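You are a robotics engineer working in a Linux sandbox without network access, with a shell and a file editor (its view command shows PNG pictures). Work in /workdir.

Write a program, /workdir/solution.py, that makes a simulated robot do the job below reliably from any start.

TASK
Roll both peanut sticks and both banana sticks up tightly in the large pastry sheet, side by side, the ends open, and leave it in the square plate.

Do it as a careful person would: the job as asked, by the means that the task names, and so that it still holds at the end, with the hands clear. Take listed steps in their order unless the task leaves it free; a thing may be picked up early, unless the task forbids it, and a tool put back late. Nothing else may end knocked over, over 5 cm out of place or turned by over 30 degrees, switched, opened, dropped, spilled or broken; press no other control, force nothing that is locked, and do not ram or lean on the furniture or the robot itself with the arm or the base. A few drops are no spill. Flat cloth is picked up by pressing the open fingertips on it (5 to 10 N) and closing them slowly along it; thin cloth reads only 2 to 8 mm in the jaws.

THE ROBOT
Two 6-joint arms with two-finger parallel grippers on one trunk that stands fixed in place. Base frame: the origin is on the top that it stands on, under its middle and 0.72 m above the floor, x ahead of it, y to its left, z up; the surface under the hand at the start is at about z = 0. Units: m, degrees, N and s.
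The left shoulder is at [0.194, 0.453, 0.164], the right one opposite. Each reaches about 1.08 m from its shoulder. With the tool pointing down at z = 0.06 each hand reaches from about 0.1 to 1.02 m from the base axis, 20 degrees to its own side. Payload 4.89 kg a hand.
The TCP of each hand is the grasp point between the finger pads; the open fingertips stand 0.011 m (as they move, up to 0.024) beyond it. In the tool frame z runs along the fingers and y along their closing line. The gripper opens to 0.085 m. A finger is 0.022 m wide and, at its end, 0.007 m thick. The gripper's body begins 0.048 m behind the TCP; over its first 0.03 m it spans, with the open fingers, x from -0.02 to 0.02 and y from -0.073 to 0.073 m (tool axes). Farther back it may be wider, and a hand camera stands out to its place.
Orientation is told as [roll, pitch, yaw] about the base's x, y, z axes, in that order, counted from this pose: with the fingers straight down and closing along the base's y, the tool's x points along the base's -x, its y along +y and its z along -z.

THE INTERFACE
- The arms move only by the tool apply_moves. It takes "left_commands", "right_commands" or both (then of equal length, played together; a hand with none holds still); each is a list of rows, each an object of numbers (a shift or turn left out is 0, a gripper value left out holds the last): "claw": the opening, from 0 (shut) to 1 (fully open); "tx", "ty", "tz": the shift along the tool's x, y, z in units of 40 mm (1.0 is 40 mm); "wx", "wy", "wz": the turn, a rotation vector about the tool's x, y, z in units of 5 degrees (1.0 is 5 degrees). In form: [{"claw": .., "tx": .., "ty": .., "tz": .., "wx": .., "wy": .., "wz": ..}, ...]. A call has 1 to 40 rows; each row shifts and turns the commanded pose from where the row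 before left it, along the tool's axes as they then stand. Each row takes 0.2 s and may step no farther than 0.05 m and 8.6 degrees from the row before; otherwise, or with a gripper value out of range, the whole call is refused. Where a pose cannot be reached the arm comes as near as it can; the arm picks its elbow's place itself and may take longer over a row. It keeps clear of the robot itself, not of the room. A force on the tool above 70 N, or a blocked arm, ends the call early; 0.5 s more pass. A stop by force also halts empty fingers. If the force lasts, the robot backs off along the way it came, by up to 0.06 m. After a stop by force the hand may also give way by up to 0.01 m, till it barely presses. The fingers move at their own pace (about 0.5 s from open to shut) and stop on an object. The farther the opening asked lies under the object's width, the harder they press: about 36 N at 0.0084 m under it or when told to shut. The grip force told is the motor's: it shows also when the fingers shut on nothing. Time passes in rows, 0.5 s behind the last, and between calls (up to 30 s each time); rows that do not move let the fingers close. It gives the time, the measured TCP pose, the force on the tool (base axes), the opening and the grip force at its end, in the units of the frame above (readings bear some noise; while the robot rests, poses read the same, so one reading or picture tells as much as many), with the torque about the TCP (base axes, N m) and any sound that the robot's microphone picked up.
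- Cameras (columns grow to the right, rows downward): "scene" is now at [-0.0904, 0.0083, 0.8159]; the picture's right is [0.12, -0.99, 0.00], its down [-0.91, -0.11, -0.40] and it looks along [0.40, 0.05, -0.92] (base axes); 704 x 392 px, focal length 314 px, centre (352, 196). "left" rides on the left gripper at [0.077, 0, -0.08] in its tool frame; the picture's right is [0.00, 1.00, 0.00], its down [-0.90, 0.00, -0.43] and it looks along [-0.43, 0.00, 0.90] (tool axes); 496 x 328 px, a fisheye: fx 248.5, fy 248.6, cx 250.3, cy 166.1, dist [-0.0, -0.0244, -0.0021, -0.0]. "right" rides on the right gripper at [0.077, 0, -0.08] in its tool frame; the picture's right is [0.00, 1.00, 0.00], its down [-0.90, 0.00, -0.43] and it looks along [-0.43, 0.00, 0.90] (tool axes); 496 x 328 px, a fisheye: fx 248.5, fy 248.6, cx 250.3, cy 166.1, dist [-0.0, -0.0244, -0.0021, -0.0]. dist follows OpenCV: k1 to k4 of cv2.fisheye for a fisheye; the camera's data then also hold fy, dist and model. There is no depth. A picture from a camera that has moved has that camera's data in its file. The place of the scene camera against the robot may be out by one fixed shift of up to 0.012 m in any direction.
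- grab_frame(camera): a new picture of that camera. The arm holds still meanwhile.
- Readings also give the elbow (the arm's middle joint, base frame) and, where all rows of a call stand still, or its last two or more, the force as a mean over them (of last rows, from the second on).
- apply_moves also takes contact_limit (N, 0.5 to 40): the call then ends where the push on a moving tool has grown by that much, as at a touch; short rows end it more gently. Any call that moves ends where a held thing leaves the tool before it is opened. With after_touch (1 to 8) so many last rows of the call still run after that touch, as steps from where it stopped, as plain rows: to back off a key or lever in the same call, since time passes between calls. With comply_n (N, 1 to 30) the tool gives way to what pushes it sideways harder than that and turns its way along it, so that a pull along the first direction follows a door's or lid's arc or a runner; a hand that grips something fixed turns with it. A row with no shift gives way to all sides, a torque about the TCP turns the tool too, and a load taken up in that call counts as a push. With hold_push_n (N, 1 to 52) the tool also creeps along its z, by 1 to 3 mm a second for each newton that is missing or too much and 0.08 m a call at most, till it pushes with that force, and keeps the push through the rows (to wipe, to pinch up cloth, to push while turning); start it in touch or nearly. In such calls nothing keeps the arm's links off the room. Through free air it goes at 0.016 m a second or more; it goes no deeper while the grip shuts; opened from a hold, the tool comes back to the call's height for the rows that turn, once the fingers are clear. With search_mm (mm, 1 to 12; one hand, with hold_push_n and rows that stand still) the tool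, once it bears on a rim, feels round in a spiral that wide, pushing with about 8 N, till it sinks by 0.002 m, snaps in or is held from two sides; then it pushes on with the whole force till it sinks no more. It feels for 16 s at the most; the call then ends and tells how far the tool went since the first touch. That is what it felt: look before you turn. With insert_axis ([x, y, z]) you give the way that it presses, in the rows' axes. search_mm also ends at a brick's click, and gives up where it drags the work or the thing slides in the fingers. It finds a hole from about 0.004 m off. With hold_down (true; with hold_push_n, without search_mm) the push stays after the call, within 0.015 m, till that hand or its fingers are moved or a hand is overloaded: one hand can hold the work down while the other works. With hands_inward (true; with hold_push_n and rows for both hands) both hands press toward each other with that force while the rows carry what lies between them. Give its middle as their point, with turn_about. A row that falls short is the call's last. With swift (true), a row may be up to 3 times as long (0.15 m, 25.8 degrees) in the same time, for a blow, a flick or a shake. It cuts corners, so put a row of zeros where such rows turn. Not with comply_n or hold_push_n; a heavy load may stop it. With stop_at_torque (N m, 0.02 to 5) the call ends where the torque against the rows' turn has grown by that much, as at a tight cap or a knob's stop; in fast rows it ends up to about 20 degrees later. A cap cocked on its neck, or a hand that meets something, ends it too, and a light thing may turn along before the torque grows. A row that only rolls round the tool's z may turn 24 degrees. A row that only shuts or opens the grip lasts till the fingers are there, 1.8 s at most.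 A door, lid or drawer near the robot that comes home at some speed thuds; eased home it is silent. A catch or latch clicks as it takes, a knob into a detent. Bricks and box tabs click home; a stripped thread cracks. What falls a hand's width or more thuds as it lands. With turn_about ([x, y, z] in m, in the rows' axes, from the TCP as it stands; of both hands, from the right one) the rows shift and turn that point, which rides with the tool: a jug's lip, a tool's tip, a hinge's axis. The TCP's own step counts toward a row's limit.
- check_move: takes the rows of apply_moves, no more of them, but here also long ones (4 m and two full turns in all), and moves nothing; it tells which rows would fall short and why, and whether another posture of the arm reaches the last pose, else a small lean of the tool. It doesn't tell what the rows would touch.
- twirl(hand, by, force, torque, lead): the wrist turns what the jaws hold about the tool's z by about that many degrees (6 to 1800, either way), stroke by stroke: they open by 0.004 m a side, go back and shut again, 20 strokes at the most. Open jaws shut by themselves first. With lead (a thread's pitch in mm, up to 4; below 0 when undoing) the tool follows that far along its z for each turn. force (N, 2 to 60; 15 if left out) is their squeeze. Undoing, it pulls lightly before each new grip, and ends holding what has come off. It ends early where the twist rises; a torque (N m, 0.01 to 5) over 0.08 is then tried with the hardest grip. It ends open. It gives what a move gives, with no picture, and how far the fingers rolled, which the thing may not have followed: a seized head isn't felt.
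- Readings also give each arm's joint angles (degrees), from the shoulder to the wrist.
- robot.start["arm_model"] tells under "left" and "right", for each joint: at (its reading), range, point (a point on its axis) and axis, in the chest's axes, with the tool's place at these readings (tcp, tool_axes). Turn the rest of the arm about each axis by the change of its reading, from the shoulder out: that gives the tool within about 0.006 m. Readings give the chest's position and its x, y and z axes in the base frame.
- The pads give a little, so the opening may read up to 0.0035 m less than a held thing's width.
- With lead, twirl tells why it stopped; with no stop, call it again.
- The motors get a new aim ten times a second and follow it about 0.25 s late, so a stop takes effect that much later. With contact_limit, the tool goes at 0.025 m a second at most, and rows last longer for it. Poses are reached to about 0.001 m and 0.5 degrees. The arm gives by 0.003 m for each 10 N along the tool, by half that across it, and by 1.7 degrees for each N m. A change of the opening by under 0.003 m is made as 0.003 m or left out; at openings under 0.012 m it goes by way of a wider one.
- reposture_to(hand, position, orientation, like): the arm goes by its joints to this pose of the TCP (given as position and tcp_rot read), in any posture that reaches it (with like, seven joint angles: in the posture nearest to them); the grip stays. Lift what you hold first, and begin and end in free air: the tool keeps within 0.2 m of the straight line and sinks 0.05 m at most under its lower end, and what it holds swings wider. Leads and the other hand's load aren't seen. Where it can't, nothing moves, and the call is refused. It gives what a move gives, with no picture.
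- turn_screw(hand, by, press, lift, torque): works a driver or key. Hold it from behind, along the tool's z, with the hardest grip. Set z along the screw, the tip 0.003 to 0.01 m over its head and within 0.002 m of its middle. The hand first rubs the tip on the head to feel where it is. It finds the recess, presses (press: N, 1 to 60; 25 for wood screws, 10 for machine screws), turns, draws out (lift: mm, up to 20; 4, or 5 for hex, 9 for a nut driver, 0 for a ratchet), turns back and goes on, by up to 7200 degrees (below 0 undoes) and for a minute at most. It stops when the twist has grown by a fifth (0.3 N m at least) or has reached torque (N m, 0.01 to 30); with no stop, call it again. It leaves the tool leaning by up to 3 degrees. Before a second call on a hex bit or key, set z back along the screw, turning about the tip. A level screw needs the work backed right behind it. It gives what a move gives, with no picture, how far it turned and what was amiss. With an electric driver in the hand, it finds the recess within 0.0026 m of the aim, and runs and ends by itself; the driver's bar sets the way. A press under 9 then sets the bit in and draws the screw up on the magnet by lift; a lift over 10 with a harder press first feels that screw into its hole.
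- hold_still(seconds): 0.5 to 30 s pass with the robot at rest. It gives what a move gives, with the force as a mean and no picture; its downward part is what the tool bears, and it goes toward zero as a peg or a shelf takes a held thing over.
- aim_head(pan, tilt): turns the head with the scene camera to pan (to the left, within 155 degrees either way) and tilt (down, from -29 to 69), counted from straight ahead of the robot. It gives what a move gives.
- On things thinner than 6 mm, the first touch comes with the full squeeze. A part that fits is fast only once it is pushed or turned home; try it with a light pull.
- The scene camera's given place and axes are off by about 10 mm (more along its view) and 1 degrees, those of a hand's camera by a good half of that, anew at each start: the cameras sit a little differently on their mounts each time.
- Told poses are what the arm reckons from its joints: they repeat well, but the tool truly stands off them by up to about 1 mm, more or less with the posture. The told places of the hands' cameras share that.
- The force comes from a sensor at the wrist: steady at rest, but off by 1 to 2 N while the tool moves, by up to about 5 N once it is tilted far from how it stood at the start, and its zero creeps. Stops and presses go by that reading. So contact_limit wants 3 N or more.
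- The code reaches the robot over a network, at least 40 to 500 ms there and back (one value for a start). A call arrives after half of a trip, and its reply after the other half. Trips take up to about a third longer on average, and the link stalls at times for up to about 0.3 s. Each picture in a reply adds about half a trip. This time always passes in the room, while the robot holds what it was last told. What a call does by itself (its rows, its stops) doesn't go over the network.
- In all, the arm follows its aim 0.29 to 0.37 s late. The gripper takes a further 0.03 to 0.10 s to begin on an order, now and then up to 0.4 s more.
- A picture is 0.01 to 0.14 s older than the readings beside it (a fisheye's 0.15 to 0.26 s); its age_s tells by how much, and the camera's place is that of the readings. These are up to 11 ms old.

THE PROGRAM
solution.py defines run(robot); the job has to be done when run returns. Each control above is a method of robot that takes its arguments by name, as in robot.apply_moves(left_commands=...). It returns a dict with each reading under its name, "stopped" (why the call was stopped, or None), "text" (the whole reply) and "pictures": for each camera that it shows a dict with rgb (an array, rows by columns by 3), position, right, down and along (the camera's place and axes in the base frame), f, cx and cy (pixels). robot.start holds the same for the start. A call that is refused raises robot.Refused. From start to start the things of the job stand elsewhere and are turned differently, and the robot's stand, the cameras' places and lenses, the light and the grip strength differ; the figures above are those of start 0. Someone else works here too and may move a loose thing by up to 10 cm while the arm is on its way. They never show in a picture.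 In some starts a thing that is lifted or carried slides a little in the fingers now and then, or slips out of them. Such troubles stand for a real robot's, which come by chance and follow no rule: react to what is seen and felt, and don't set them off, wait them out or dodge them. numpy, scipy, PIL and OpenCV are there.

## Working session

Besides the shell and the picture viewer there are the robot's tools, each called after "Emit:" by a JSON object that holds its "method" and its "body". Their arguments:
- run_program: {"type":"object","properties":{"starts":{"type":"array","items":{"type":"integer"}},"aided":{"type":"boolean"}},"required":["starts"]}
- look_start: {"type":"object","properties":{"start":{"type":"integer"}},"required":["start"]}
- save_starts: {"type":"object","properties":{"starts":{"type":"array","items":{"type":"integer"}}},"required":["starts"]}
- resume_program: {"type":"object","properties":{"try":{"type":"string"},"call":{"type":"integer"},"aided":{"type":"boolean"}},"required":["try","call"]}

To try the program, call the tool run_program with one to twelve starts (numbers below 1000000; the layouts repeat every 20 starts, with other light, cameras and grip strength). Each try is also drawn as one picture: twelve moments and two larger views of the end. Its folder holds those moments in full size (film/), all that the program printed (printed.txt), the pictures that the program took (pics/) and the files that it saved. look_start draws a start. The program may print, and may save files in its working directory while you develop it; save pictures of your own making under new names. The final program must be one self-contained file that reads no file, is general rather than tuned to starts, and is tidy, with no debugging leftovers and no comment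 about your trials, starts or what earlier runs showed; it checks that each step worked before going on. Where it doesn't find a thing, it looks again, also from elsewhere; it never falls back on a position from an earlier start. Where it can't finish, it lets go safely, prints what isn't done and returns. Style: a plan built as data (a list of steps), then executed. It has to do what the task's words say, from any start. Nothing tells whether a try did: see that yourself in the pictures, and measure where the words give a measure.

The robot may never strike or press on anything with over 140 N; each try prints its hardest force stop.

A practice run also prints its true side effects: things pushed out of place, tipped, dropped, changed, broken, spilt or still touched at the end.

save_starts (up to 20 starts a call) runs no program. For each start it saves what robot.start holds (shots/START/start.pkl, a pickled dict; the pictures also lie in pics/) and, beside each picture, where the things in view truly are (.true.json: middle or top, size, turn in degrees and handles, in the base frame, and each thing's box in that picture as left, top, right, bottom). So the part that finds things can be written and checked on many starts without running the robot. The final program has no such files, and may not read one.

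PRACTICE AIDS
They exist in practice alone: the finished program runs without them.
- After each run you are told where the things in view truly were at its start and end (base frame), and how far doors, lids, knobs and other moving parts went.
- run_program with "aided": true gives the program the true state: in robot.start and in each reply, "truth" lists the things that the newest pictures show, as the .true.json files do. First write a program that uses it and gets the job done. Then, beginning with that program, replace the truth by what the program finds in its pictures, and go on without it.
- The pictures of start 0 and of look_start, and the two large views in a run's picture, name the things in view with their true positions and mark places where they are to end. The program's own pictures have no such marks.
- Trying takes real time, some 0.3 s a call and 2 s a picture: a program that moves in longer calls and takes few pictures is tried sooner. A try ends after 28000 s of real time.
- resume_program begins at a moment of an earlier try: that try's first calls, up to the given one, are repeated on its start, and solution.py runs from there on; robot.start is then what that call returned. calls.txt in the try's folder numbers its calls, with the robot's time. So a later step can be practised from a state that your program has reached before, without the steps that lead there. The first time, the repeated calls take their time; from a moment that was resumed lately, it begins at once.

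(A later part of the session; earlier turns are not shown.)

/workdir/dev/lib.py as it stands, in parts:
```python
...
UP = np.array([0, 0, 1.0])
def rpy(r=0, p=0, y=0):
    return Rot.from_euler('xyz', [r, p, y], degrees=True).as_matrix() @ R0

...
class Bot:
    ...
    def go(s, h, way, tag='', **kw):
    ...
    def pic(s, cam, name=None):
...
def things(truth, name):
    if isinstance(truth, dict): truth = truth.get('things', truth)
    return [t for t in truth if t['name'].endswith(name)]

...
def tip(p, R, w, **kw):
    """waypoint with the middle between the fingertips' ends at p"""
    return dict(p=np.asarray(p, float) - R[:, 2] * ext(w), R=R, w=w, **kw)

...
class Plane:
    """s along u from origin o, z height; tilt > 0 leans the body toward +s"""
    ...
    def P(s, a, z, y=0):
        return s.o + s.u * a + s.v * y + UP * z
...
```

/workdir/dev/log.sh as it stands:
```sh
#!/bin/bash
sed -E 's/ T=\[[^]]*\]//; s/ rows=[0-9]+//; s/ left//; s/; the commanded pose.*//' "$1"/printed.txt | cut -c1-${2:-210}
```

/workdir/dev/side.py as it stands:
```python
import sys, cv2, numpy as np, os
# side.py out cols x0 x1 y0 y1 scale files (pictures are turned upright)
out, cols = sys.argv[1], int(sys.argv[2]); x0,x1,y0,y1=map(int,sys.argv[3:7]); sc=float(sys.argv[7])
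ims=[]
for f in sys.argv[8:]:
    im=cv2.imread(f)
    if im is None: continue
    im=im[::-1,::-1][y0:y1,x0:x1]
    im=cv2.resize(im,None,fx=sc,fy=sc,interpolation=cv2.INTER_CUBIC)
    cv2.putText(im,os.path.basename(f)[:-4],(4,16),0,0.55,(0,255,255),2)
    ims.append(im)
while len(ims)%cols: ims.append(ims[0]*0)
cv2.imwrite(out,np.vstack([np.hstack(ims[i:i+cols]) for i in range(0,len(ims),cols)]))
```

```bash
cd /workdir; for r in 008 010; do echo == $r; dev/log.sh runs/${r}_start3 190 | sed -E 's/ real=[0-9.]+//; s/ err=\[[^]]*\]//' | cut -c1-170; done; diff <(cat dev/lib.py) runs/010_start3/solution.py | grep '^>' | tail -32
```

```text
== 008
[1] drag right t=42.4 p=[ 1.88e-01 -1.00e-04  3.86e-02] rot=[-0.2, 0.0, 90.9] F=[0.8, 0.5, 0.4] w=0.02 gf=0.0 stop=None pics=[]
[2] pic s0
    sheet [[0, 63, 8], [0, -62, 8], [198, -63, 8], [198, 62, 8]] top 0.008 open 1.0
     [('p', 85, -1, 33, -89.0, 1), ('p', 69, -1, 33, -89.0, 0), ('b', 85, 0, 17, -90.0, 1), ('b', 68, 0, 17, -90.0, 0)]
edge -0.011347591652119914 face 60.24489126862716
[3] press right t=44.1 p=[ 0.1543 -0.0002  0.0324] rot=[-4.3, -0.3, 90.9] F=[-1.2, -0.3, 3.4] w=0.017 gf=0.1 stop=None pics=[]
[4] half right t=44.9 p=[ 1.543e-01 -1.000e-04  3.260e-02] rot=[-4.2, -0.1, 90.9] F=[0.7, 0.2, 1.0] w=0.0144 gf=0.1 stop=stopped in row 2 (right hand): the for
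[5] pic s1
    sheet [[0, 63, 8], [0, -62, 8], [198, -63, 8], [198, 62, 8]] top 0.008 open 1.0
     [('p', 85, -1, 33, -89.0, 0), ('p', 68, -1, 33, -89.0, 0), ('b', 85, 0, 17, -90.0, 0), ('b', 68, 0, 17, -90.0, 0)]
[6] pic right r1
[7] shut right t=46.6 p=[ 0.1635 -0.0008  0.033 ] rot=[-4.2, -0.1, 90.9] F=[-0.8, 0.4, 5.3] w=0.0 gf=31.8 stop=None pics=[]
[8] pic s2
    sheet [[0, 61, 8], [9, -55, 32], [198, -63, 8], [198, 62, 8]] top 0.032 open 0.99
     [('p', 85, -1, 33, -89.0, 0), ('p', 69, -1, 33, -89.0, 0), ('b', 85, 0, 17, -90.0, 0), ('b', 68, 0, 17, -90.0, 0)]
[9] pic right r2
[10] lift right t=48.9 p=[ 0.1948 -0.0003  0.0746] rot=[-4.2, -0.2, 91.0] F=[0.3, 0.4, 0.4] w=0.0 gf=31.0 stop=None pics=[]
[11] pic s3
    sheet [[0, 62, 8], [4, -58, 26], [198, -63, 8], [198, 62, 8]] top 0.026 open 1.0
     [('p', 85, -1, 33, -89.0, 0), ('p', 69, -1, 33, -89.0, 0), ('b', 85, 0, 17, -90.0, 0), ('b', 68, 0, 17, -90.0, 0)]
[12] over right t=51.0 p=[0.2382 0.0009 0.0652] rot=[43.7, -0.3, 91.0] F=[1.1, -1.0, -1.8] w=0.0 gf=31.0 stop=None pics=[]
[13] pic s4
    sheet [[0, 62, 8], [4, -58, 26], [198, -63, 8], [198, 62, 8]] top 0.026 open 1.0
     [('p', 85, -1, 33, -89.0, 0), ('p', 69, -1, 33, -89.0, 0), ('b', 85, 0, 17, -90.0, 0), ('b', 68, 0, 17, -90.0, 0)]
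[14] release right t=53.6 p=[0.2668 0.0007 0.1222] rot=[19.9, -0.3, 91.0] F=[0.9, -0.5, -1.4] w=0.0081 gf=0.0 stop=None pics=[]
[15] pic s5
    sheet [[0, 62, 8], [4, -58, 26], [198, -63, 8], [198, 62, 8]] top 0.026 open 1.0
     [('p', 85, -1, 33, -89.0, 0), ('p', 68, -1, 33, -89.0, 0), ('b', 85, 0, 17, -90.0, 0), ('b', 68, 0, 17, -90.0, 0)]
[16] pic right r5
== 010
[1] down right t=4.1 p=[0.2503 0.0011 0.0314] rot=[-0.1, 0.0, 90.9] F=[1.2, 0.0, 3.1] w=0.0403 gf=0.2 stop=None pics=[]
[2] press right t=5.2 p=[0.2505 0.0012 0.0313] rot=[-0.1, 0.0, 90.9] F=[-0.4, -1.3, 8.9] w=0.0403 gf=0.3 stop=None pics=[]
[3] drag 10mm/s right t=7.5 p=[0.2425 0.0011 0.0316] rot=[-0.8, -0.1, 90.7] F=[6.4, 0.3, 8.7] w=0.0381 gf=2.6 stop=None pics=[]
[4] pic right r0
    sheet [[-3, 63, 8], [-4, -62, 8], [190, -63, 8], [191, 62, 8]] top 0.018 open 1.0
     [('p', 88, 274, 12, 3.0, 0), ('p', 90, 233, 12, 3.0, 0), ('b', 92, 192, 12, 3.0, 0), ('b', 93, 151, 12, 3.0, 0)]
[5] drag 50mm/s right t=8.6 p=[0.2317 0.0013 0.0317] rot=[-0.7, -0.1, 90.7] F=[5.7, 0.2, 6.9] w=0.0381 gf=2.1 stop=None pics=[]
[6] pic right r1
    sheet [[-14, 63, 8], [-14, -62, 8], [179, -63, 8], [180, 62, 8]] top 0.018 open 1.0
     [('p', 88, 274, 12, 3.0, 0), ('p', 90, 233, 12, 3.0, 0), ('b', 92, 192, 12, 3.0, 0), ('b', 93, 151, 12, 3.0, 0)]
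[7] drag side right t=10.3 p=[ 0.231  -0.0072  0.0317] rot=[-0.2, -0.5, 90.7] F=[1.4, 6.9, 7.9] w=0.0374 gf=0.8 stop=None pics=[]
[8] pic right r2
    sheet [[-16, 56, 7], [-18, -69, 7], [179, -70, 8], [178, 55, 8]] top 0.017 open 1.0
     [('p', 88, 274, 12, 3.0, 0), ('p', 90, 233, 12, 3.0, 0), ('b', 92, 192, 12, 3.0, 0), ('b', 93, 151, 12, 3.0, 0)]
[9] twist right t=11.9 p=[ 0.2302 -0.0098  0.0319] rot=[-0.1, 0.1, 70.9] F=[-0.1, -2.2, 7.9] w=0.0374 gf=0.6 stop=None pics=[]
[10] pic right r3
    sheet [[7, 80, 8], [-33, -38, 0], [152, -102, 8], [192, 18, 8]] top 0.015 open 1.0
     [('p', 88, 274, 12, 3.0, 0), ('p', 90, 233, 12, 3.0, 0), ('b', 92, 192, 12, 3.0, 0), ('b', 93, 151, 12, 3.0, 0)]
[11] close 10 right t=13.6 p=[ 0.2301 -0.0094  0.0324] rot=[0.0, 0.2, 70.9] F=[0.4, -0.5, 4.5] w=0.0307 gf=1.5 stop=None pics=[]
[12] pic right r4
    sheet [[11, 81, 8], [-31, -36, 0], [150, -100, 8], [189, 19, 8]] top 0.021 open 0.99
     [('p', 88, 274, 12, 3.0, 0), ('p', 90, 233, 12, 3.0, 0), ('b', 92, 192, 12, 3.0, 0), ('b', 93, 151, 12, 3.0, 0)]
[13] open 15 right t=15.9 p=[ 0.2303 -0.0093  0.0308] rot=[-0.1, 0.3, 71.0] F=[-0.9, -2.8, 7.2] w=0.0455 gf=0.2 stop=None pics=[]
[14] pic right r5
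    sheet [[11, 81, 8], [-31, -36, 0], [150, -100, 8], [189, 19, 8]] top 0.021 open 0.99
     [('p', 88, 274, 12, 3.0, 0), ('p', 90, 233, 12, 3.0, 0), ('b', 92, 192, 12, 3.0, 0), ('b', 93, 151, 12, 3.0, 0)]
>         if s.last['stopped'] or kw.get('hold_push_n') or kw.get('comply_n'): s.sync(h)
>         print(f"[{s.n}] {tag} {h} rows={len(rows)} t={L['time_s']} real={time.time()-t0:.1f} p={np.round(p,4)} err={np.round((p-end[0])*1000,1)} rot={L[h+'_tcp_rot']} F={L[h+'_contact_force']} w={L[h+'_width']} gf={L[h+'_finger_force']} stop={L['stopped']} pics={list(L.get('pictures',{}) or {})}", flush=True)
>         print(f'[{s.n}] pic', cam, name, f'real={time.time()-t0:.1f}', flush=True)
> def run(robot):
>     b = Bot(robot)
>     c = np.array([0.25, 0.001, 0.008]); yaw = 0.9
>     P = Plane(c - dirv(yaw) * 0.099, yaw)
>     def look(n):
>         b.pic('right', 'r' + n); sheet_info(b, P)
>     b.go('right', [P.at(99, 100, 0, 40), P.at(99, 13, 0, 40), P.at(99, 7.5, 0, 40, step=0.003)], 'down')
>     b.go('right', [dict(n=2)], 'press', hold_push_n=7)
>     p, R = b.cmd['right']
>     b.go('right', [dict(p=p - P.u * 0.010, n=5)], 'drag 10mm/s', hold_push_n=7)
>     look('0')
>     p, R = b.cmd['right']
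>     b.go('right', [dict(p=p - P.u * 0.010, n=1)], 'drag 50mm/s', hold_push_n=7)
>     look('1')
>     p, R = b.cmd['right']
>     b.go('right', [dict(p=p - P.v * 0.010, n=4)], 'drag side', hold_push_n=7)
>     look('2')
>     p, R = b.cmd['right']
>     b.go('right', [dict(R=rot(UP, -20) @ R, n=4)], 'twist', hold_push_n=7)
>     look('3')
>     b.go('right', [dict(w0=0.04, w=0.03, n=3)], 'close 10', hold_push_n=7)
>     look('4')
>     b.go('right', [dict(w0=0.03, w=0.045, n=3)], 'open 15', hold_push_n=7)
>     look('5')
```

```bash
cd /workdir; for r in 007 009 011 012 013 014 015 016 017 018 019 020 021 022; do echo "== $r: $(grep -oE '^\[[0-9]+\] [a-zA-Z0-9 /+-]*(left|right) ' runs/${r}_start3/printed.txt | sed -E 's/^\[[0-9]+\] //; s/ (left|right) $//' | tr '\n' ',')"; done
```

```text
== 007: press,half,pic,pic,shut,pic,pic,lift,pic,over,pic,release,pic,pic,
== 009: board,board slide,sheet,sheet slide,pic,sheet slide hard,pic,pic,tilt slide 2,pic,
== 011: ,,down,press,twist,up,pic,over,gather,carry,place,over,gather,carry,place,pic,observer,pic,over A,pic,
== 012: near,down,press,half,shut,lift,
== 013: arc,over,open,sweep,up,
== 014: ,,down,press,twist,up,over,gather,carry,place,over,gather,carry,place,over A,observer,
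== 015: over,near,down,in,up,up2,shut,
== 016: open,down,in,up,
== 017: over,down,square,leave,scoop,arc,over,
== 018: open,iron,turn,grip,half turn,push,release,
== 019: push,up,observer,down,scoop,scoop,shut,
== 020: turn,grip,lift,lift,
== 021: turn,grip,lift,lift,turn,lay,lay,release,
== 022: leave,scoop,arc,over,open,straddle,grip,lift,
```

```bash
cd /workdir; for r in 018 019 009; do echo == $r; dev/log.sh runs/${r}_start3 190 | sed -E 's/ real=[0-9.]+//; s/ err=\[[^]]*\]//' | cut -c1-150; done; sed -n '/^def run/,$p' dev/e15.py | head -30; grep -l "half turn" dev/e*.py
```

```text
== 018
[1] open t=71.2 p=[ 0.2503 -0.0122  0.0768] rot=[0.1, 0.0, -179.8] F=[0.4, -0.7, 0.1] w=0.04 gf=0.0 
    sheet [[100, 62, 41], [101, -60, 40], [198, -62, 8], [198, 63, 8]] top 0.047 open 0.72
     [('p', 94, 0, 33, 0.0, 0), ('p', 77, -1, 33, 0.0, 0), ('b', 94, 2, 17, 0.0, 0), ('b', 77, 1, 17, 0.0, 0)]
[3] iron t=73.5 p=[0.2506 0.0081 0.0748] rot=[0.1, 0.1, -179.8] F=[0.2, -0.4, -0.2] w=0.04 gf=0.0 
    sheet [[104, 62, 39], [104, -60, 39], [198, -62, 8], [198, 63, 8]] top 0.046 open 0.7
     [('p', 94, 0, 33, 0.0, 0), ('p', 77, -1, 33, 0.0, 0), ('b', 93, 2, 17, 0.0, 0), ('b', 77, 1, 17, 0.0, 0)]
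[5] turn t=76.3 p=[ 0.2502 -0.0334  0.0915] rot=[-0.1, 0.2, 0.1] F=[-0.2, -0.2, -0.3] w=0.0459 gf=0.1 
    sheet [[104, 62, 39], [104, -60, 39], [198, -62, 8], [198, 63, 8]] top 0.046 open 0.7
     [('p', 94, 0, 33, 0.0, 0), ('p', 77, -1, 33, 0.0, 0), ('b', 93, 2, 17, 0.0, 0), ('b', 77, 1, 17, 0.0, 0)]
[7] grip t=79.5 p=[ 0.2504 -0.0316  0.035 ] rot=[0.0, 0.3, -0.1] F=[0.1, -0.3, -0.3] w=0.0337 gf=2.1 
    sheet [[105, 61, 38], [104, -60, 38], [198, -62, 8], [198, 63, 8]] top 0.046 open 0.68
     [('p', 93, 0, 33, 0.0, 0), ('p', 77, -1, 33, 0.0, 0), ('b', 93, 2, 17, 0.0, 0), ('b', 77, 1, 17, 0.0, 0)]
[9] half turn t=85.0 p=[0.2503 0.0456 0.0357] rot=[-0.3, -0.2, 179.9] F=[-0.9, -0.1, -0.6] w=0.0337 gf=1.6 
    sheet [[146, -62, 39], [143, 59, 40], [45, 29, 8], [81, -92, 8]] top 0.048 open 0.66
     [('p', 153, 2, 33, 180.0, 1), ('p', 169, 1, 36, 180.0, 1), ('b', 153, 0, 17, 180.0, 1), ('b', 169, 1, 19, 180.0, 1)]
[11] push t=87.3 p=[ 0.2496 -0.0026  0.0355] rot=[-0.4, -0.2, 180.0] F=[0.1, -0.3, -0.3] w=0.0337 gf=1.8 
    sheet [[101, -60, 34], [97, 60, 40], [24, 23, 8], [67, -93, 15]] top 0.049 open 0.56
     [('p', 105, 3, 33, 180.0, 1), ('p', 121, 2, 36, 180.0, 1), ('b', 105, 1, 17, 180.0, 1), ('b', 121, 1, 20, 180.0, 2)]
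[13] release t=89.8 p=[ 0.2497 -0.0025  0.1026] rot=[-0.2, -0.1, 180.0] F=[0.0, -0.6, -0.1] w=0.0425 gf=0.1 
    sheet [[101, -58, 28], [95, 59, 39], [24, 23, 8], [67, -93, 14]] top 0.047 open 0.57
     [('p', 105, 3, 33, 180.0, 0), ('p', 122, 2, 33, 180.0, 0), ('b', 105, 1, 17, 180.0, 0), ('b', 122, 2, 17, 180.0, 0)]
== 019
[1] push t=74.9 p=[ 0.2509 -0.0037  0.0344] rot=[0.0, 0.0, 179.7] F=[-0.3, -1.0, 0.7] w=0.0381 gf=0.0 
    sheet [[131, 60, 38], [128, -61, 38], [198, -62, 8], [198, 63, 8]] top 0.047 open 0.61
     [('p', 119, -1, 33, 0.0, 0), ('b', 119, 2, 17, 0.0, 0), ('b', 103, 1, 17, 0.0, 1)]
[3] up t=76.5 p=[ 0.2509 -0.0047  0.082 ] rot=[0.0, 0.0, 179.7] F=[0.3, 0.2, 0.3] w=0.0422 gf=0.0 
[4] observer right t=77.7 p=[ 0.1192 -0.0464  0.0498] rot=[-0.3, -36.4, 35.3] F=[-1.3, 1.1, 2.0] w=0.0851 gf=0.0 
    sheet [[131, 60, 38], [128, -61, 38], [198, -62, 8], [198, 63, 8]] top 0.047 open 0.62
     [('p', 119, -1, 33, 0.0, 0), ('b', 119, 2, 17, -1.0, 0), ('b', 103, 1, 17, -1.0, 0)]
[6] down t=79.8 p=[0.2508 0.0703 0.0339] rot=[9.4, -0.1, 179.6] F=[-2.4, 2.8, 13.0] w=0.0396 gf=2.2 
    sheet [[131, 60, 38], [127, -61, 38], [198, -62, 8], [198, 63, 8]] top 0.047 open 0.62
     [('p', 119, -1, 33, -1.0, 0), ('p', 103, -1, 33, -1.0, 0), ('b', 119, 2, 17, -1.0, 0), ('b', 103, 1, 17, -1.0, 0)]
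[9] scoop t=81.6 p=[0.2501 0.0625 0.0386] rot=[11.9, -0.1, 179.7] F=[0.0, -0.6, 0.0] w=0.0392 gf=0.1 
    sheet [[125, 60, 38], [121, -61, 38], [192, -63, 8], [192, 62, 8]] top 0.047 open 0.63
     [('p', 114, -1, 33, -1.0, 0), ('p', 97, -2, 33, -1.0, 0), ('b', 114, 1, 17, -1.0, 0), ('b', 97, 1, 17, -1.0, 0)]
[11] scoop t=82.9 p=[0.2507 0.0573 0.0459] rot=[14.0, 0.1, 179.7] F=[0.3, -0.7, -0.6] w=0.0392 gf=0.1 
    sheet [[125, 60, 38], [121, -61, 38], [192, -63, 8], [192, 62, 8]] top 0.047 open 0.63
     [('p', 114, -1, 33, -1.0, 0), ('p', 97, -2, 33, -1.0, 0), ('b', 114, 1, 17, -1.0, 0), ('b', 97, 1, 17, -1.0, 0)]
[14] shut t=85.3 p=[0.2509 0.0771 0.0428] rot=[14.1, 0.1, 179.7] F=[0.3, -1.0, 0.4] w=0.0 gf=31.3 
    sheet [[125, 60, 38], [121, -61, 38], [192, -63, 8], [192, 62, 8]] top 0.047 open 0.63
     [('p', 114, -1, 33, -1.0, 0), ('p', 97, -2, 33, -1.0, 0), ('b', 114, 1, 17, -1.0, 0), ('b', 97, 1, 17, -1.0, 0)]
== 009
[1] board right t=42.0 p=[ 0.1747 -0.0807  0.0321] rot=[-0.1, 0.0, 90.9] F=[-1.6, -1.8, 7.9] w=0.0204 gf=0.7 stop=None pics=[]
[2] board slide right t=43.3 p=[ 0.181 -0.08   0.032] rot=[0.2, -0.1, 90.9] F=[-7.1, -0.7, 8.2] w=0.0207 gf=3.1 stop=None pics=[]
[3] sheet right t=46.2 p=[0.2817 0.0015 0.0331] rot=[-0.2, -0.2, 90.9] F=[0.5, -0.5, 4.8] w=0.02 gf=0.0 stop=None pics=[]
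[4] sheet slide right t=47.5 p=[0.2895 0.0013 0.0331] rot=[-0.2, -0.2, 91.0] F=[-0.9, -0.6, 4.2] w=0.0207 gf=1.6 stop=None pics=[]
[5] pic s0
    sheet [[0, 63, 8], [0, -62, 8], [198, -63, 8], [198, 62, 8]] top 0.008 open 1.0
     [('p', 85, -1, 33, -89.0, 0), ('p', 68, -1, 33, -89.0, 0), ('b', 85, 0, 17, -89.0, 0), ('b', 68, 0, 17, -89.0, 0)]
[6] sheet slide hard right t=49.9 p=[0.2981 0.0011 0.0332] rot=[0.1, -0.1, 91.0] F=[-2.9, -4.3, 16.7] w=0.02 gf=1.0 stop=None pics=[]
[7] pic s1
    sheet [[2, 63, 8], [2, -62, 8], [200, -62, 8], [200, 63, 8]] top 0.009 open 1.0
     [('p', 86, -1, 33, -89.0, 0), ('p', 70, -1, 33, -89.0, 0), ('b', 86, 0, 17, -89.0, 0), ('b', 70, 0, 17, -89.0, 0)]
[8] tilt slide (back corner leads) right t=52.4 p=[0.3038 0.002  0.036 ] rot=[-12.2, -0.3, 91.0] F=[4.1, 6.1, -4.3] w=0.0196 gf=0.1 stop=None pics=[]
[9] pic s2
    sheet [[2, 63, 8], [3, -62, 8], [200, -62, 8], [200, 63, 8]] top 0.009 open 1.0
     [('p', 87, -1, 33, -89.0, 0), ('p', 70, -1, 33, -89.0, 0), ('b', 87, 1, 17, -89.0, 0), ('b', 70, 0, 17, -89.0, 0)]
[10] tilt slide 2 right t=55.0 p=[0.3146 0.0013 0.0351] rot=[11.9, -0.4, 91.1] F=[-1.2, 0.0, 1.6] w=0.0196 gf=0.1 stop=None pics=[]
[11] pic s3
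    sheet [[2, 63, 8], [3, -62, 8], [200, -62, 8], [200, 63, 8]] top 0.009 open 1.0
     [('p', 87, -1, 33, -89.0, 0), ('p', 70, -1, 33, -89.0, 0), ('b', 87, 1, 17, -89.0, 0), ('b', 70, 0, 17, -89.0, 0)]
def run(robot):
    b = Bot(robot)
    P = Plane([0.2505, -0.116], 90, cam=90)
    def look(n):
        b.pic('right', 's' + n); sheet_info(b, P)
    w = 34
    look('0')
    b.go('left', [P.at(-5, 2.4, -20, w, -1, n=1), P.at(-5, 2.4, -20, w, -1, n=1)][:0] + [P.at(-5, 8, -20, w, -1, n=2)], 'open')
    look('1')
    b.go('left', [P.at(-5, 2.2, -20, w, -1, n=2)], 'down')
    look('2')
    b.go('left', [P.at(2, 2.4, -20, w, -1, n=3)], 'in')
    look('3')
    b.go('left', [P.at(2.5, 6, -23, w, -1, n=1), P.at(3.5, 10, -27, w, -1, n=1)], 'up')
    look('4')
dev/e17.py
```

```bash
cd /workdir; python3 -c "
import cv2,numpy as np
a=[cv2.imread('runs/024_start0/film/'+f) for f in ('08_66s.png','09_75s.png','10_87s.png')]
print(a[0].shape)
h,w=a[0].shape[:2]
cv2.imwrite('view/s.png',np.hstack([cv2.resize(x[int(h*.3):int(h*.8),int(w*.35):int(w*.7)],None,fx=2.4,fy=2.4,interpolation=cv2.INTER_CUBIC) for x in a]))
"
```

```text
(400, 640, 3)
```

View /workdir/view/s.png

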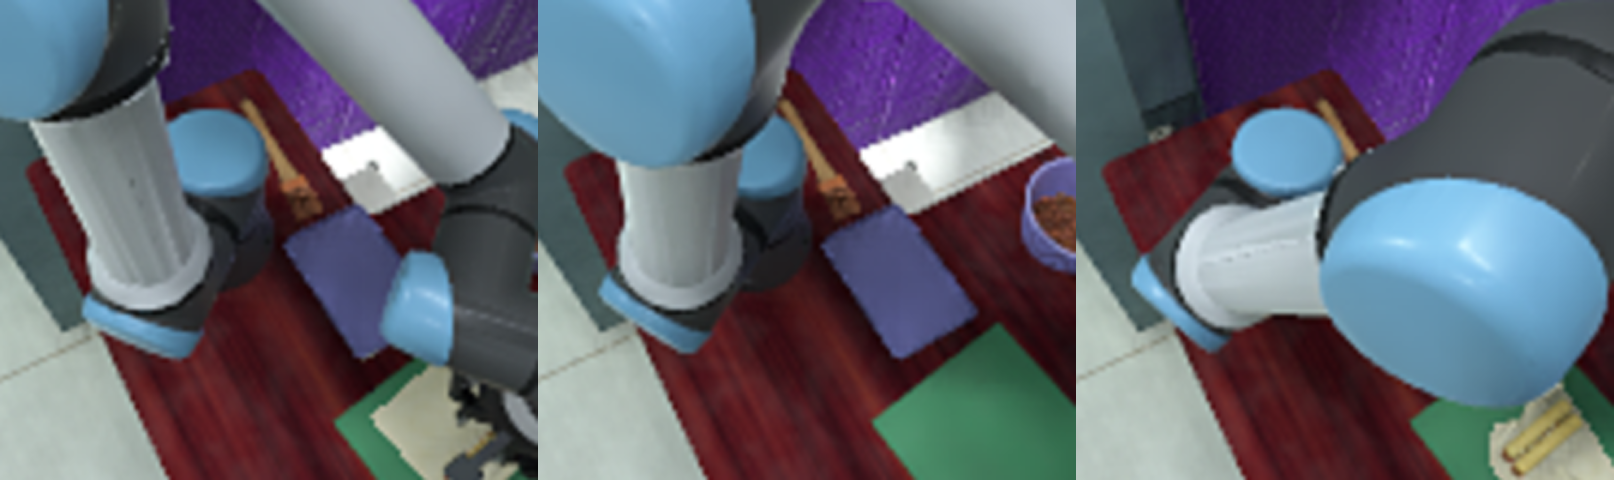

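```bash
cd /workdir; ls runs/012_start3/*.png runs/013_start3/*.png | tr '\n' ' '; for r in 012 013; do dev/log.sh runs/${r}_start3 190 | sed -E 's/ real=[0-9.]+//; s/ err=\[[^]]*\]//' | grep -v "('p'" | cut -c1-150; done; sed -n '/^def run/,$p' runs/012_start3/solution.py;  sed -n '/^def run/,$p' runs/013_start3/solution.py; python3 dev/side.py view/s.png 5 140 340 10 130 1.8 $(ls runs/012_start3/s[0-9]*.png runs/013_start3/s[0-9]*.png)
```

```text
runs/012_start3/film.png runs/012_start3/r1.png runs/012_start3/r2.png runs/012_start3/r3.png runs/012_start3/s1.png runs/012_start3/s2.png runs/012_start3/s3.png runs/013_start3/film.png runs/013_start3/r2.png runs/013_start3/r3.png runs/013_start3/r5.png runs/013_start3/s1.png runs/013_start3/s2.png runs/013_start3/s3.png runs/013_start3/s4.png runs/013_start3/s5.png [1] near right t=50.6 p=[ 0.2435 -0.0858  0.0369] rot=[-1.6, 0.0, 174.7] F=[-0.3, 0.4, 0.2] w=0.0278 gf=0.2 
[2] down right t=51.7 p=[ 0.2436 -0.0858  0.0321] rot=[-1.9, 0.0, 174.7] F=[0.0, -0.6, 5.3] w=0.0278 gf=0.0 
[3] press right t=52.9 p=[ 0.2437 -0.0857  0.032 ] rot=[-2.0, 0.0, 174.7] F=[-1.0, -1.4, 9.4] w=0.0281 gf=1.1 
[4] half right t=54.4 p=[ 0.2444 -0.0806  0.0325] rot=[-1.6, -0.1, 174.7] F=[-1.3, -4.4, 9.6] w=0.0166 gf=1.7 
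    sheet [[0, 61, 8], [0, -61, 8], [198, -63, 8], [198, 63, 8]] top 0.017 open 1.0
[7] shut right t=56.2 p=[ 0.2451 -0.0718  0.0323] rot=[-1.9, 0.0, 174.8] F=[-13.2, -12.6, 45.1] w=0.0015 gf=39.0 
    sheet [[3, 55, 8], [1, -54, 8], [198, -63, 8], [198, 63, 8]] top 0.019 open 0.96
[10] lift right t=57.8 p=[ 0.2449 -0.0697  0.0386] rot=[0.1, -0.1, 175.1] F=[0.5, 0.1, -0.4] w=0.0015 gf=38.7 
    sheet [[4, 54, 10], [3, -52, 9], [198, -63, 8], [198, 63, 8]] top 0.023 open 0.95
[1] arc right t=60.3 p=[ 0.2485 -0.023   0.0729] rot=[15.1, 0.2, 175.2] F=[0.8, -0.8, -0.7] w=0.0015 gf=37.9 
    sheet [[46, 56, 57], [38, -48, 61], [198, -63, 8], [198, 63, 8]] top 0.061 open 0.75
[3] over right t=61.5 p=[ 0.2506 -0.0102  0.0689] rot=[28.1, -0.1, 175.2] F=[0.8, -1.7, 0.0] w=0.0015 gf=38.9 
    sheet [[73, 61, 53], [47, -47, 66], [198, -63, 8], [198, 63, 8]] top 0.066 open 0.72
[6] open right t=63.2 p=[ 0.2495 -0.0167  0.0733] rot=[28.0, -0.1, 174.8] F=[1.0, -1.4, 0.0] w=0.0181 gf=0.0 
    sheet [[73, 58, 54], [61, -57, 63], [198, -63, 8], [198, 63, 8]] top 0.063 open 0.74
[9] sweep right t=66.4 p=[0.253  0.0243 0.0673] rot=[0.1, 0.0, 174.7] F=[0.7, 0.1, -0.6] w=0.0359 gf=0.1 
    sheet [[78, 55, 56], [59, -59, 62], [198, -63, 8], [198, 63, 8]] top 0.062 open 0.74
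[11] up right t=67.9 p=[0.2539 0.0358 0.1087] rot=[0.0, 0.0, 174.7] F=[0.3, 0.1, 0.3] w=0.0599 gf=0.1 
    sheet [[78, 55, 56], [59, -59, 62], [198, -63, 8], [198, 63, 8]] top 0.062 open 0.74
def run(robot):
    b = Bot(robot)
    P = Plane([0.2425, -0.0975], 85.07)
    def look(n):
        b.pic('left', 's' + n); sheet_info(b, P)
    th = -1.5; w = 28; h = 26.5
    b.go('right', [P.at(h, 14, th, w, 1)], 'near')
    b.go('right', [P.at(h, 7, th, w, 1, step=0.004)], 'down')
    b.go('right', [dict(n=2)], 'press', hold_push_n=8)
    p, R = b.cmd['right']
    b.go('right', [dict(p=p + P.u * (w - x) / 2e3, w=x / 1e3, n=1) for x in (25, 22, 19, 16)], 'half', hold_push_n=8)
    look('1'); b.pic('right', 'r1')
    p, R = b.cmd['right']
    b.go('right', [dict(p=p + P.u * (16 - x) / 2e3, w=x / 1e3, n=1) for x in (12, 8, 4, 0)], 'shut', hold_push_n=8)
    look('2'); b.pic('right', 'r2')
    b.go('right', [P.at(h + 2, 16, 0, 0, step=0.005)], 'lift')
    look('3'); b.pic('right', 'r3')
def run(robot):
    b = Bot(robot)
    P = Plane([0.2425, -0.0975], 85.07)
    def look(n):
        b.pic('left', 's' + n); sheet_info(b, P)
    a = 68; r = 41
    way = [P.at(a - r * np.cos(np.radians(t)), 9 + r * np.sin(np.radians(t)), t / 6, 0, n=1) for t in (22, 34, 46, 58, 70, 80, 90)]
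    b.go('right', way, 'arc')
    look('1')
    b.go('right', [P.at(73, 49, 22, 0, n=1), P.at(77, 47.5, 28, 0, n=1)], 'over')
    look('2'); b.pic('right', 'r2')
    b.go('right', [P.at(77, 47.5 + k, 28, x, 1, n=1) for k, x in ((0, 6), (0, 12), (0, 18))], 'open')
    look('3'); b.pic('right', 'r3')
    b.go('right', [P.at(66, 50, 10, 30, -1, n=3), P.at(72, 45, 0, 36, -1, n=2), P.at(104, 44, 0, 36, -1, n=6)], 'sweep')
    look('4')
    b.go('right', [P.at(104, 90, 0, 60, -1, n=3)], 'up')
    look('5'); b.pic('right', 'r5')
```

View /workdir/view/s.png

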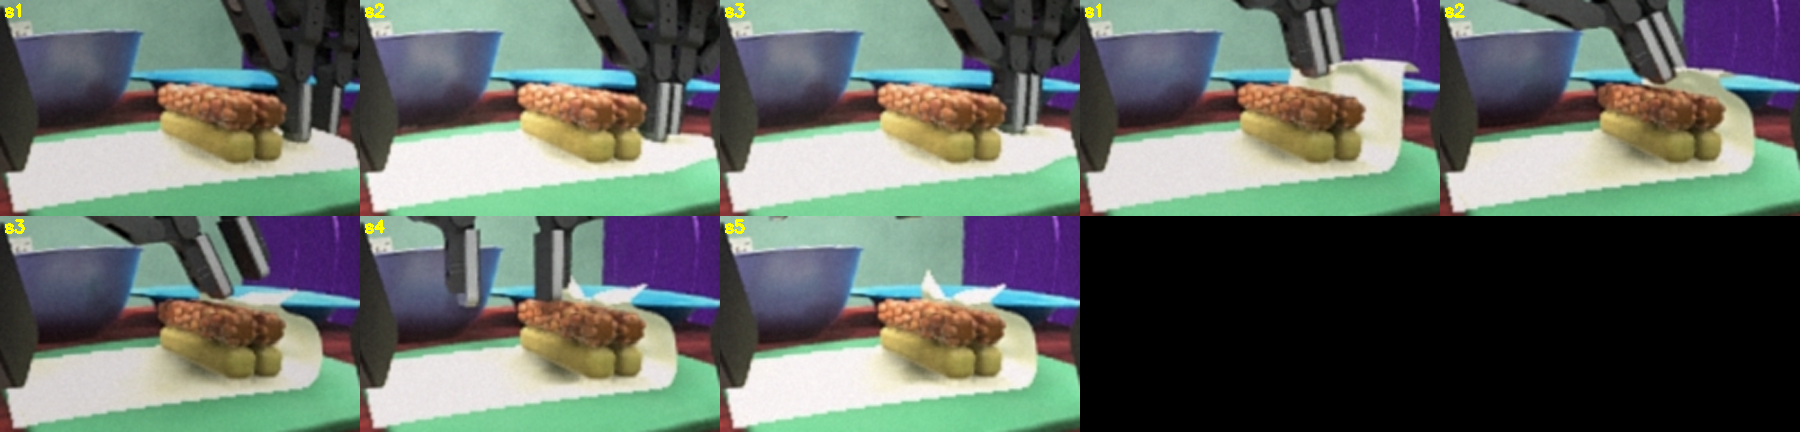

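```bash
cd /workdir; dev/log.sh runs/024_start6 150 | sed -E 's/ real=[0-9.]+//; s/ err=\[[^]]*\]//' | sed -n '1p;9,11p;30,40p'; sed -n '30,42p' runs/024_start6/calls.txt | cut -c1-100; cat dev/mk.sh
```

```text
layout 6 c [0.2435 0.005  0.008 ] psi -8.130102354155982 a 72
[11] up t=18.6 p=[0.2434 0.0052 0.1674] rot=[0.0, 0.2, -7.7] F=[0.1, -0.6, -0.8] w=0.0852 gf=0.0 
    sheet [[167, -102, 5], [291, -119, 6], [317, 77, 8], [193, 94, 8]] top 0.009 open 1.0
     [('p', 243, 294, 12, 0.0, 0), ('p', 243, 253, 12, 0.0, 0), ('b', 243, 212, 12, 0.0, 0), ('b', 243, 171, 12, 0.0, 0)]
[29]  t=46.4 p=[ 0.2407 -0.0242  0.131 ] rot=[-0.1, 0.1, -7.4] F=[0.1, -0.3, -0.4] w=0.0852 gf=0.1 
    sheet [[0, 63, 5], [0, -63, 6], [197, -63, 8], [198, 63, 8]] top 0.009 open 1.0
     [('p', 96, 1, 16, -8.0, 1), ('p', 80, 2, 16, -8.0, 1), ('b', 96, 2, 33, -7.0, 1), ('b', 79, 1, 33, -7.0, 1)]
CHECK obs ok
[32] observer right t=51.3 p=[ 0.115  -0.0729  0.0502] rot=[0.3, -35.9, 27.8] F=[-0.3, -0.1, -1.9] w=0.0852 gf=0.1 
[33] square t=54.4 p=[ 0.2405 -0.0226  0.0344] rot=[0.5, -0.1, -8.0] F=[0.6, 0.0, -1.5] w=0.0324 gf=2.0 
[34] leave t=56.3 p=[ 0.2407 -0.023   0.0829] rot=[-0.1, 0.0, -7.5] F=[0.4, 0.4, -0.4] w=0.0396 gf=0.1 
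[35] to edge t=58.4 p=[ 0.2291 -0.1135  0.0355] rot=[19.7, -0.2, -7.5] F=[-0.5, 0.4, 0.1] w=0.0224 gf=0.0 
[36] scoop t=61.9 p=[ 0.2283 -0.1127  0.0357] rot=[34.9, 0.3, -7.5] F=[-0.5, 0.0, 0.3] w=0.0016 gf=24.1 
[37] arc t=65.2 p=[0.2434 0.0025 0.0727] rot=[-33.0, 0.0, -7.4] F=[2.1, 0.3, -0.9] w=0.0016 gf=23.9 
[38] open t=67.5 p=[0.2436 0.0006 0.0845] rot=[0.0, 0.2, -7.3] F=[0.9, 0.4, -0.9] w=0.04 gf=0.0 
30 46.4 s apply_moves
31 46.5 s grab_frame
32 46.6 s check_move
33 51.3 s apply_moves
34 54.4 s apply_moves
35 56.3 s apply_moves
36 58.4 s apply_moves
37 61.9 s apply_moves
38 65.2 s apply_moves
39 67.5 s apply_moves
40 67.5 s grab_frame
41 69.2 s apply_moves
42 69.3 s grab_frame
#!/bin/bash
cd /workdir/dev && cat lib.py "$@" > ../solution.py && python3 -m py_compile ../solution.py && date
```

```bash
cd /workdir; cat > dev/e21.py <<'EOF'
def run(robot):
    b = Bot(robot)
    th = 82.44
    P0 = Plane([0.229, -0.1105], th, cam=-90)
    b.go('right', [dict(p=[0.12, -0.1, 0.2]), dict(p=[0.3, -0.25, 0.25], R=rpy(0, 0, 20)), dict(p=[0.45, -0.6, 0.32], R=rpy())], 'away')
    def ends():
        b.pic('left')
        C = np.array(things(b.seen, 'sheet')[0]['own_corners'])
        S = np.c_[(C - P0.o) @ P0.u, (C - P0.o) @ P0.v] * 1000
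        S = S[np.argsort(S[:, 0])]
        return S[:2].mean(0), S[2:].mean(0), things(b.seen, 'sheet')[0]['top_z']
    b.go('left', [tip(P0.P(0.1, 0.09), rpy(0, 0, th - 180), 0.05)])
    A, B, _ = ends()
    for i, (across, w, s, F) in enumerate([(1, 50, 172, 7), (1, 36, 30, 7), (1, 26, 172, 7), (1, 60, 30, 7), (1, 44, 165, 7), (1, 50, 38, 5), (0, 50, 160, 7), (0, 40, 36, 7), (0, 30, 160, 7), (0, 12, 30, 7)]):
        sign = 1 if s > 99 else -1
        q = P0.P((A[0] + s) / 1e3, 0.008, (A[1] + B[1]) / 2e3)
        R = rpy(0, 0, th - 180 if across else th - 90); w /= 1e3
        b.go('left', [tip(q + UP * 0.06, R, w), tip(q + UP * 0.006, R, w, step=0.03), tip(q - UP * 0.0005, R, w, step=0.003)], 'down')
        b.go('left', [dict(n=2)], 'press', hold_push_n=F)
        p, R = b.cmd['left']
        b.go('left', [dict(p=p + P0.u * 0.018 * sign, n=5)], 'drag', hold_push_n=F)
        p, R = b.cmd['left']
        b.go('left', [dict(p=p + UP * 0.08, step=0.02)], 'up')
        A1, B1, top = ends()
        print('RES', across, w, s, F, 'A', np.round(A1 - A, 1), 'B', np.round(B1 - B, 1), top, 'board', things(b.seen, 'board')[0].get('top'), [round(float((np.array(t['centre']) - P0.o) @ P0.u * 1000)) for t in things(b.seen, 'stick')])
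        A, B = A1, B1
EOF
dev/mk.sh e21.py
```

```text
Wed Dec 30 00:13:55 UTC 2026
```

Emit:
{"method": "resume_program", "body": {"try": "024_start6", "call": 35, "aided": true}}

```text
start 6: the program ran to its end; ended at 135 s after 53 calls; force stops 0; side effects: none; picture: runs/025_start6/film.png
truly, at the start (base frame, m): plate top [0.48, -0.201, 0.004], turned 90.0 degrees; large pastry sheet middle [0.244, 0.005, 0.008], its own corners [[0.154, 0.081, 0.008], [0.137, -0.043, 0.008], [0.333, -0.071, 0.008], [0.35, 0.053, 0.008]], 100% lying open; peanut stick middle [0.243, 0.294, 0.012], turned 0.0 degrees; peanut stick middle [0.243, 0.253, 0.012], turned 0.0 degrees; banana stick middle [0.243, 0.212, 0.012], turned 0.0 degrees; banana stick middle [0.243, 0.171, 0.012], turned 0.0 degrees; wide bowl middle [0.462, 0.023, 0.041], turned 90.0 degrees; pastry wrapper middle [0.462, 0.014, 0.01], its own corners [[0.491, 0.004, 0.012], [0.475, 0.04, 0.008], [0.436, 0.027, 0.006], [0.453, -0.016, 0.01]], 100% lying open; pastry wrapper middle [0.483, 0.01, 0.011], its own corners [[0.51, -0.009, 0.022], [0.496, 0.035, 0.009], [0.455, 0.027, 0.008], [0.466, -0.011, 0.01]], 100% lying open; pastry wrapper middle [0.469, 0.016, 0.01], its own corners [[0.505, 0.012, 0.014], [0.477, 0.047, 0.006], [0.435, 0.021, 0.006], [0.457, -0.016, 0.01]], 100% lying open; pastry wrapper middle [0.498, 0.038, 0.01], its own corners [[0.517, 0.018, 0.02], [0.508, 0.061, 0.027], [0.481, 0.057, 0.004], [0.481, 0.012, 0.004]], 93% lying open; pastry wrapper middle [0.48, 0.016, 0.009], its own corners [[0.514, -0.002, 0.023], [0.493, 0.041, 0.008], [0.448, 0.034, 0.006], [0.462, -0.008, 0.008]], 100% lying open; pastry wrapper middle [0.462, 0.018,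 0.009], its own corners [[0.487, 0.001, 0.011], [0.484, 0.044, 0.006], [0.439, 0.032, 0.006], [0.437, -0.007, 0.006]], 100% lying open; pastry wrapper middle [0.484, 0.023, 0.008], its own corners [[0.517, 0.007, 0.022], [0.499, 0.046, 0.011], [0.452, 0.038, 0.006], [0.464, -0.001, 0.008]], 100% lying open; pastry wrapper middle [0.466, 0.003, 0.009], its own corners [[0.494, -0.014, 0.015], [0.487, 0.025, 0.008], [0.439, 0.019, 0.005], [0.443, -0.019, 0.01]], 100% lying open; pastry wrapper middle [0.481, 0.027, 0.007], its own corners [[0.516, 0.016, 0.02], [0.495, 0.056, 0.012], [0.445, 0.035, 0.005], [0.463, 0.0, 0.008]], 100% lying open
truly, at the end (base frame, m): plate top [0.48, -0.201, 0.004], turned 90.0 degrees; large pastry sheet middle [0.242, 0.006, 0.008], its own corners [[0.164, -0.081, 0.008], [0.286, -0.102, 0.008], [0.316, 0.095, 0.008], [0.205, 0.114, 0.009]], 100% lying open; peanut stick middle [0.241, 0.005, 0.017], turned -10.0 degrees; peanut stick middle [0.237, -0.011, 0.017], turned -10.0 degrees; banana stick middle [0.241, 0.005, 0.033], turned -10.0 degrees; banana stick middle [0.237, -0.011, 0.033], turned -10.0 degrees; rolling board middle [0.244, 0.004, 0.004], turned -98.0 degrees; wide bowl middle [0.462, 0.023, 0.041], turned 90.0 degrees; square plate middle [0.48, -0.201, 0.018], turned 90.0 degrees; peanut roll middle [0.514, -0.165, 0.009], turned 123.0 degrees; peanut roll middle [0.521, -0.154, 0.009], turned 123.0 degrees; peanut roll middle [0.53, -0.147, 0.009], turned 123.0 degrees; peanut roll middle [0.538, -0.141, 0.011], turned 126.0 degrees; filling tray middle [0.243, 0.232, 0.006], turned -90.0 degrees; ribbed bowl middle [0.47, 0.179, 0.041], turned 90.0 degrees; food container middle [0.21, -0.69, 0.026],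 turned 94.0 degrees
 err=[-0.7  0.9 -2.3] rot=[-0.1, 0.1, -7.6] F=[0.7, -0.2, -1.0] T=[0.03, 0.11, -0.02] w=0.05 gf=0.1 
RES 0 0.05 160 7 A [0.5 0.1] B [0. 0.] 0.014 board None [116, 100, 116, 100]
[39] down left rows=9 t=117.0 real=10.7 p=[ 0.2351 -0.0555  0.0319] err=[ 0.6 -0.1  1.8] rot=[0.0, 0.1, -7.7] F=[0.8, -0.4, 3.8] T=[0.07, 0.1, -0.01] w=0.04 gf=0.5 
[40] press left rows=2 t=118.1 real=13.8 p=[ 0.2351 -0.0556  0.0318] err=[ 0.6 -0.2  1.7] rot=[0.0, 0.1, -7.7] F=[0.5, 1.1, 6.1] T=[0.07, 0.18, 0.0] w=0.04 gf=0.8 
[41] drag left rows=5 t=119.8 real=21.8 p=[ 0.2329 -0.0714  0.0312] err=[ 0.2  2.  -0.6] rot=[0.5, 0.0, -7.6] F=[1.5, 7.5, 9.6] T=[0.17, 0.09, 0.01] w=0.0416 gf=3.7 
[42] up left rows=4 t=120.8 real=7.9 p=[ 0.2322 -0.0731  0.0741] err=[ -0.7  -1.7 -37.1] rot=[-0.1, -0.2, -7.6] F=[0.4, 0.0, -0.8] T=[0.01, 0.06, -0.01] w=0.04 gf=0.2 stopped in row 3 (left hand): the held thing left the tool; the commanded pose is now the measured one
RES 0 0.04 36 7 A [-0.5 -0.1] B [0. 0.] 0.014 board None [116, 100, 116, 100]
[44] down left rows=9 t=123.6 real=11.8 p=[0.2507 0.0667 0.0326] err=[-0.  -0.3  1.4] rot=[0.0, 0.0, -7.6] F=[-5.4, 4.0, 23.0] T=[0.06, -0.03, 0.01] w=0.0304 gf=1.6 
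[45] press left rows=2 t=124.7 real=13.9 p=[0.2503 0.0671 0.033 ] err=[-0.4  0.1  1.8] rot=[0.1, 0.1, -7.6] F=[-0.1, 0.3, 1.0] T=[-0.01, 0.02, -0.01] w=0.03 gf=0.3 
[46] drag left rows=5 t=126.3 real=17.3 p=[0.2537 0.0828 0.0325] err=[ 1.  -2.1 -0.5] rot=[-0.5, -0.1, -7.7] F=[0.5, -5.9, 5.6] T=[-0.1, 0.14, 0.0] w=0.0312 gf=2.0 
[47] up left rows=4 t=127.8 real=6.5 p=[0.2527 0.0848 0.1106] err=[-1.   2.  -1.9] rot=[0.1, 0.1, -7.7] F=[0.7, -0.6, -0.6] T=[0.11, 0.11, -0.02] w=0.03 gf=0.1 
RES 0 0.03 160 7 A [0.5 0.1] B [0. 0.] 0.014 board None [116, 100, 116, 100]
[49] down left rows=9 t=130.4 real=9.4 p=[ 0.2344 -0.0626  0.0338] err=[ 0.7 -1.2  1.7] rot=[-0.1, -0.1, -7.6] F=[1.0, 0.3, 2.3] T=[-0.05, 0.12, 0.01] w=0.012 gf=0.0 
[50] press left rows=2 t=131.5 real=13.3 p=[ 0.2344 -0.0627  0.0338] err=[ 0.7 -1.3  1.7] rot=[-0.1, -0.1, -7.6] F=[0.6, 1.0, 4.9] T=[0.01, 0.17, 0.0] w=0.012 gf=0.1 
[51] drag left rows=5 t=133.2 real=18.3 p=[ 0.2315 -0.0795  0.0334] err=[-0.5  1.  -0.4] rot=[0.1, -0.1, -7.6] F=[0.7, 4.6, 7.2] T=[0.17, 0.11, 0.0] w=0.0124 gf=0.9 
[52] up left rows=4 t=134.7 real=7.9 p=[ 0.2319 -0.0798  0.1115] err=[ 0.4 -0.3 -1.9] rot=[0.1, -0.1, -7.6] F=[1.1, -0.2, -0.2] T=[0.02, 0.17, -0.02] w=0.012 gf=0.1 
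RES 0 0.012 30 7 A [-1.  -0.1] B [0. 0.] 0.014 board None [116, 100, 116, 100]
```

```bash
cd /workdir; grep -E "RES|drag|press" runs/025_start6/printed.txt | sed -E 's/ real=[0-9.]+//; s/ rows=[0-9]+//; s/ T=\[[^]]*\]//; s/ rot=\[[^]]*\]//; s/ board None//' | cut -c1-170
```

```text
[5] press left t=67.4 p=[0.2517 0.0603 0.03  ] err=[0.1 0.3 1.5] F=[-0.4, 0.8, 6.3] w=0.0508 gf=1.2 
[6] drag left t=69.0 p=[0.2544 0.0759 0.03  ] err=[ 0.3 -2.2  0. ] F=[0.2, -5.1, 5.3] w=0.0508 gf=0.8 
RES 1 0.05 172 7 A [14.6  7.5] B [15.5 -3. ] 0.015 [112, 96, 112, 96]
[10] press left t=74.4 p=[ 0.2329 -0.0668  0.0319] err=[ 0.3 -0.9  1.3] F=[0.4, 1.9, 7.5] w=0.0368 gf=0.8 
[11] drag left t=76.7 p=[ 0.2298 -0.0836  0.0321] err=[-0.7  1.   0.2] F=[-0.2, 5.1, 7.8] w=0.0364 gf=0.6 
RES 1 0.036 30 7 A [-0.5 -0.1] B [-0.9 -0.6] 0.015 [111, 95, 111, 95]
[15] press left t=82.2 p=[0.2518 0.0745 0.0328] err=[-0.4 -0.2 -0.3] F=[-6.0, 10.8, 40.9] w=0.0264 gf=2.4 
[16] drag left t=83.9 p=[0.2547 0.0904 0.0329] err=[ 0.5 -1.9  0.1] F=[-0.7, -5.8, 6.4] w=0.026 gf=0.9 
RES 1 0.026 172 7 A [ 3.6 -0.5] B [ 3.5 -0. ] 0.016 [115, 99, 115, 99]
[20] press left t=89.0 p=[ 0.2346 -0.064   0.0279] err=[ 0.9 -1.   1.6] F=[0.6, 2.3, 8.1] w=0.0608 gf=1.1 
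[21] drag left t=90.7 p=[ 0.2317 -0.0806  0.0281] err=[-0.5  1.2  0.2] F=[1.5, 4.2, 3.6] w=0.0604 gf=0.5 
RES 1 0.06 30 7 A [-1.4 -0.7] B [-1.6  0.8] 0.016 [114, 97, 114, 97]
[25] press left t=96.0 p=[0.2513 0.069  0.031 ] err=[ 0.1 -0.5  1.5] F=[-0.5, 1.3, 6.6] w=0.044 gf=0.4 
[26] drag left t=97.7 p=[0.2542 0.0839 0.0309] err=[ 0.5 -2.9 -0.1] F=[0.4, -8.1, 7.1] w=0.0444 gf=1.5 
RES 1 0.044 165 7 A [3.5 0.5] B [ 3.5 -0. ] 0.014 [117, 101, 117, 100]
[30] press left t=102.8 p=[ 0.2339 -0.0535  0.0302] err=[-0.8 -0.5  1.7] F=[0.5, 1.5, 4.1] w=0.05 gf=0.2 
[31] drag left t=104.5 p=[ 0.2311 -0.071   0.0303] err=[-0.4  0.3  0.1] F=[2.3, 1.8, 1.8] w=0.05 gf=0.2 
RES 1 0.05 38 5 A [-1.  -0.1] B [-0.5 -0.1] 0.014 [116, 100, 116, 100]
[35] press left t=111.3 p=[0.2518 0.0664 0.0299] err=[ 1.1 -0.6  1.4] F=[-0.1, 1.1, 6.4] w=0.05 gf=0.7 
[36] drag left t=113.0 p=[0.2541 0.083  0.0294] err=[-0.1 -1.2 -0.5] F=[-0.2, -4.5, 4.3] w=0.0512 gf=2.9 
RES 0 0.05 160 7 A [0.5 0.1] B [0. 0.] 0.014 [116, 100, 116, 100]
[40] press left t=118.1 p=[ 0.2351 -0.0556  0.0318] err=[ 0.6 -0.2  1.7] F=[0.5, 1.1, 6.1] w=0.04 gf=0.8 
[41] drag left t=119.8 p=[ 0.2329 -0.0714  0.0312] err=[ 0.2  2.  -0.6] F=[1.5, 7.5, 9.6] w=0.0416 gf=3.7 
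RES 0 0.04 36 7 A [-0.5 -0.1] B [0. 0.] 0.014 [116, 100, 116, 100]
[45] press left t=124.7 p=[0.2503 0.0671 0.033 ] err=[-0.4  0.1  1.8] F=[-0.1, 0.3, 1.0] w=0.03 gf=0.3 
[46] drag left t=126.3 p=[0.2537 0.0828 0.0325] err=[ 1.  -2.1 -0.5] F=[0.5, -5.9, 5.6] w=0.0312 gf=2.0 
RES 0 0.03 160 7 A [0.5 0.1] B [0. 0.] 0.014 [116, 100, 116, 100]
[50] press left t=131.5 p=[ 0.2344 -0.0627  0.0338] err=[ 0.7 -1.3  1.7] F=[0.6, 1.0, 4.9] w=0.012 gf=0.1 
[51] drag left t=133.2 p=[ 0.2315 -0.0795  0.0334] err=[-0.5  1.  -0.4] F=[0.7, 4.6, 7.2] w=0.0124 gf=0.9 
RES 0 0.012 30 7 A [-1.  -0.1] B [0. 0.] 0.014 [116, 100, 116, 100]
```

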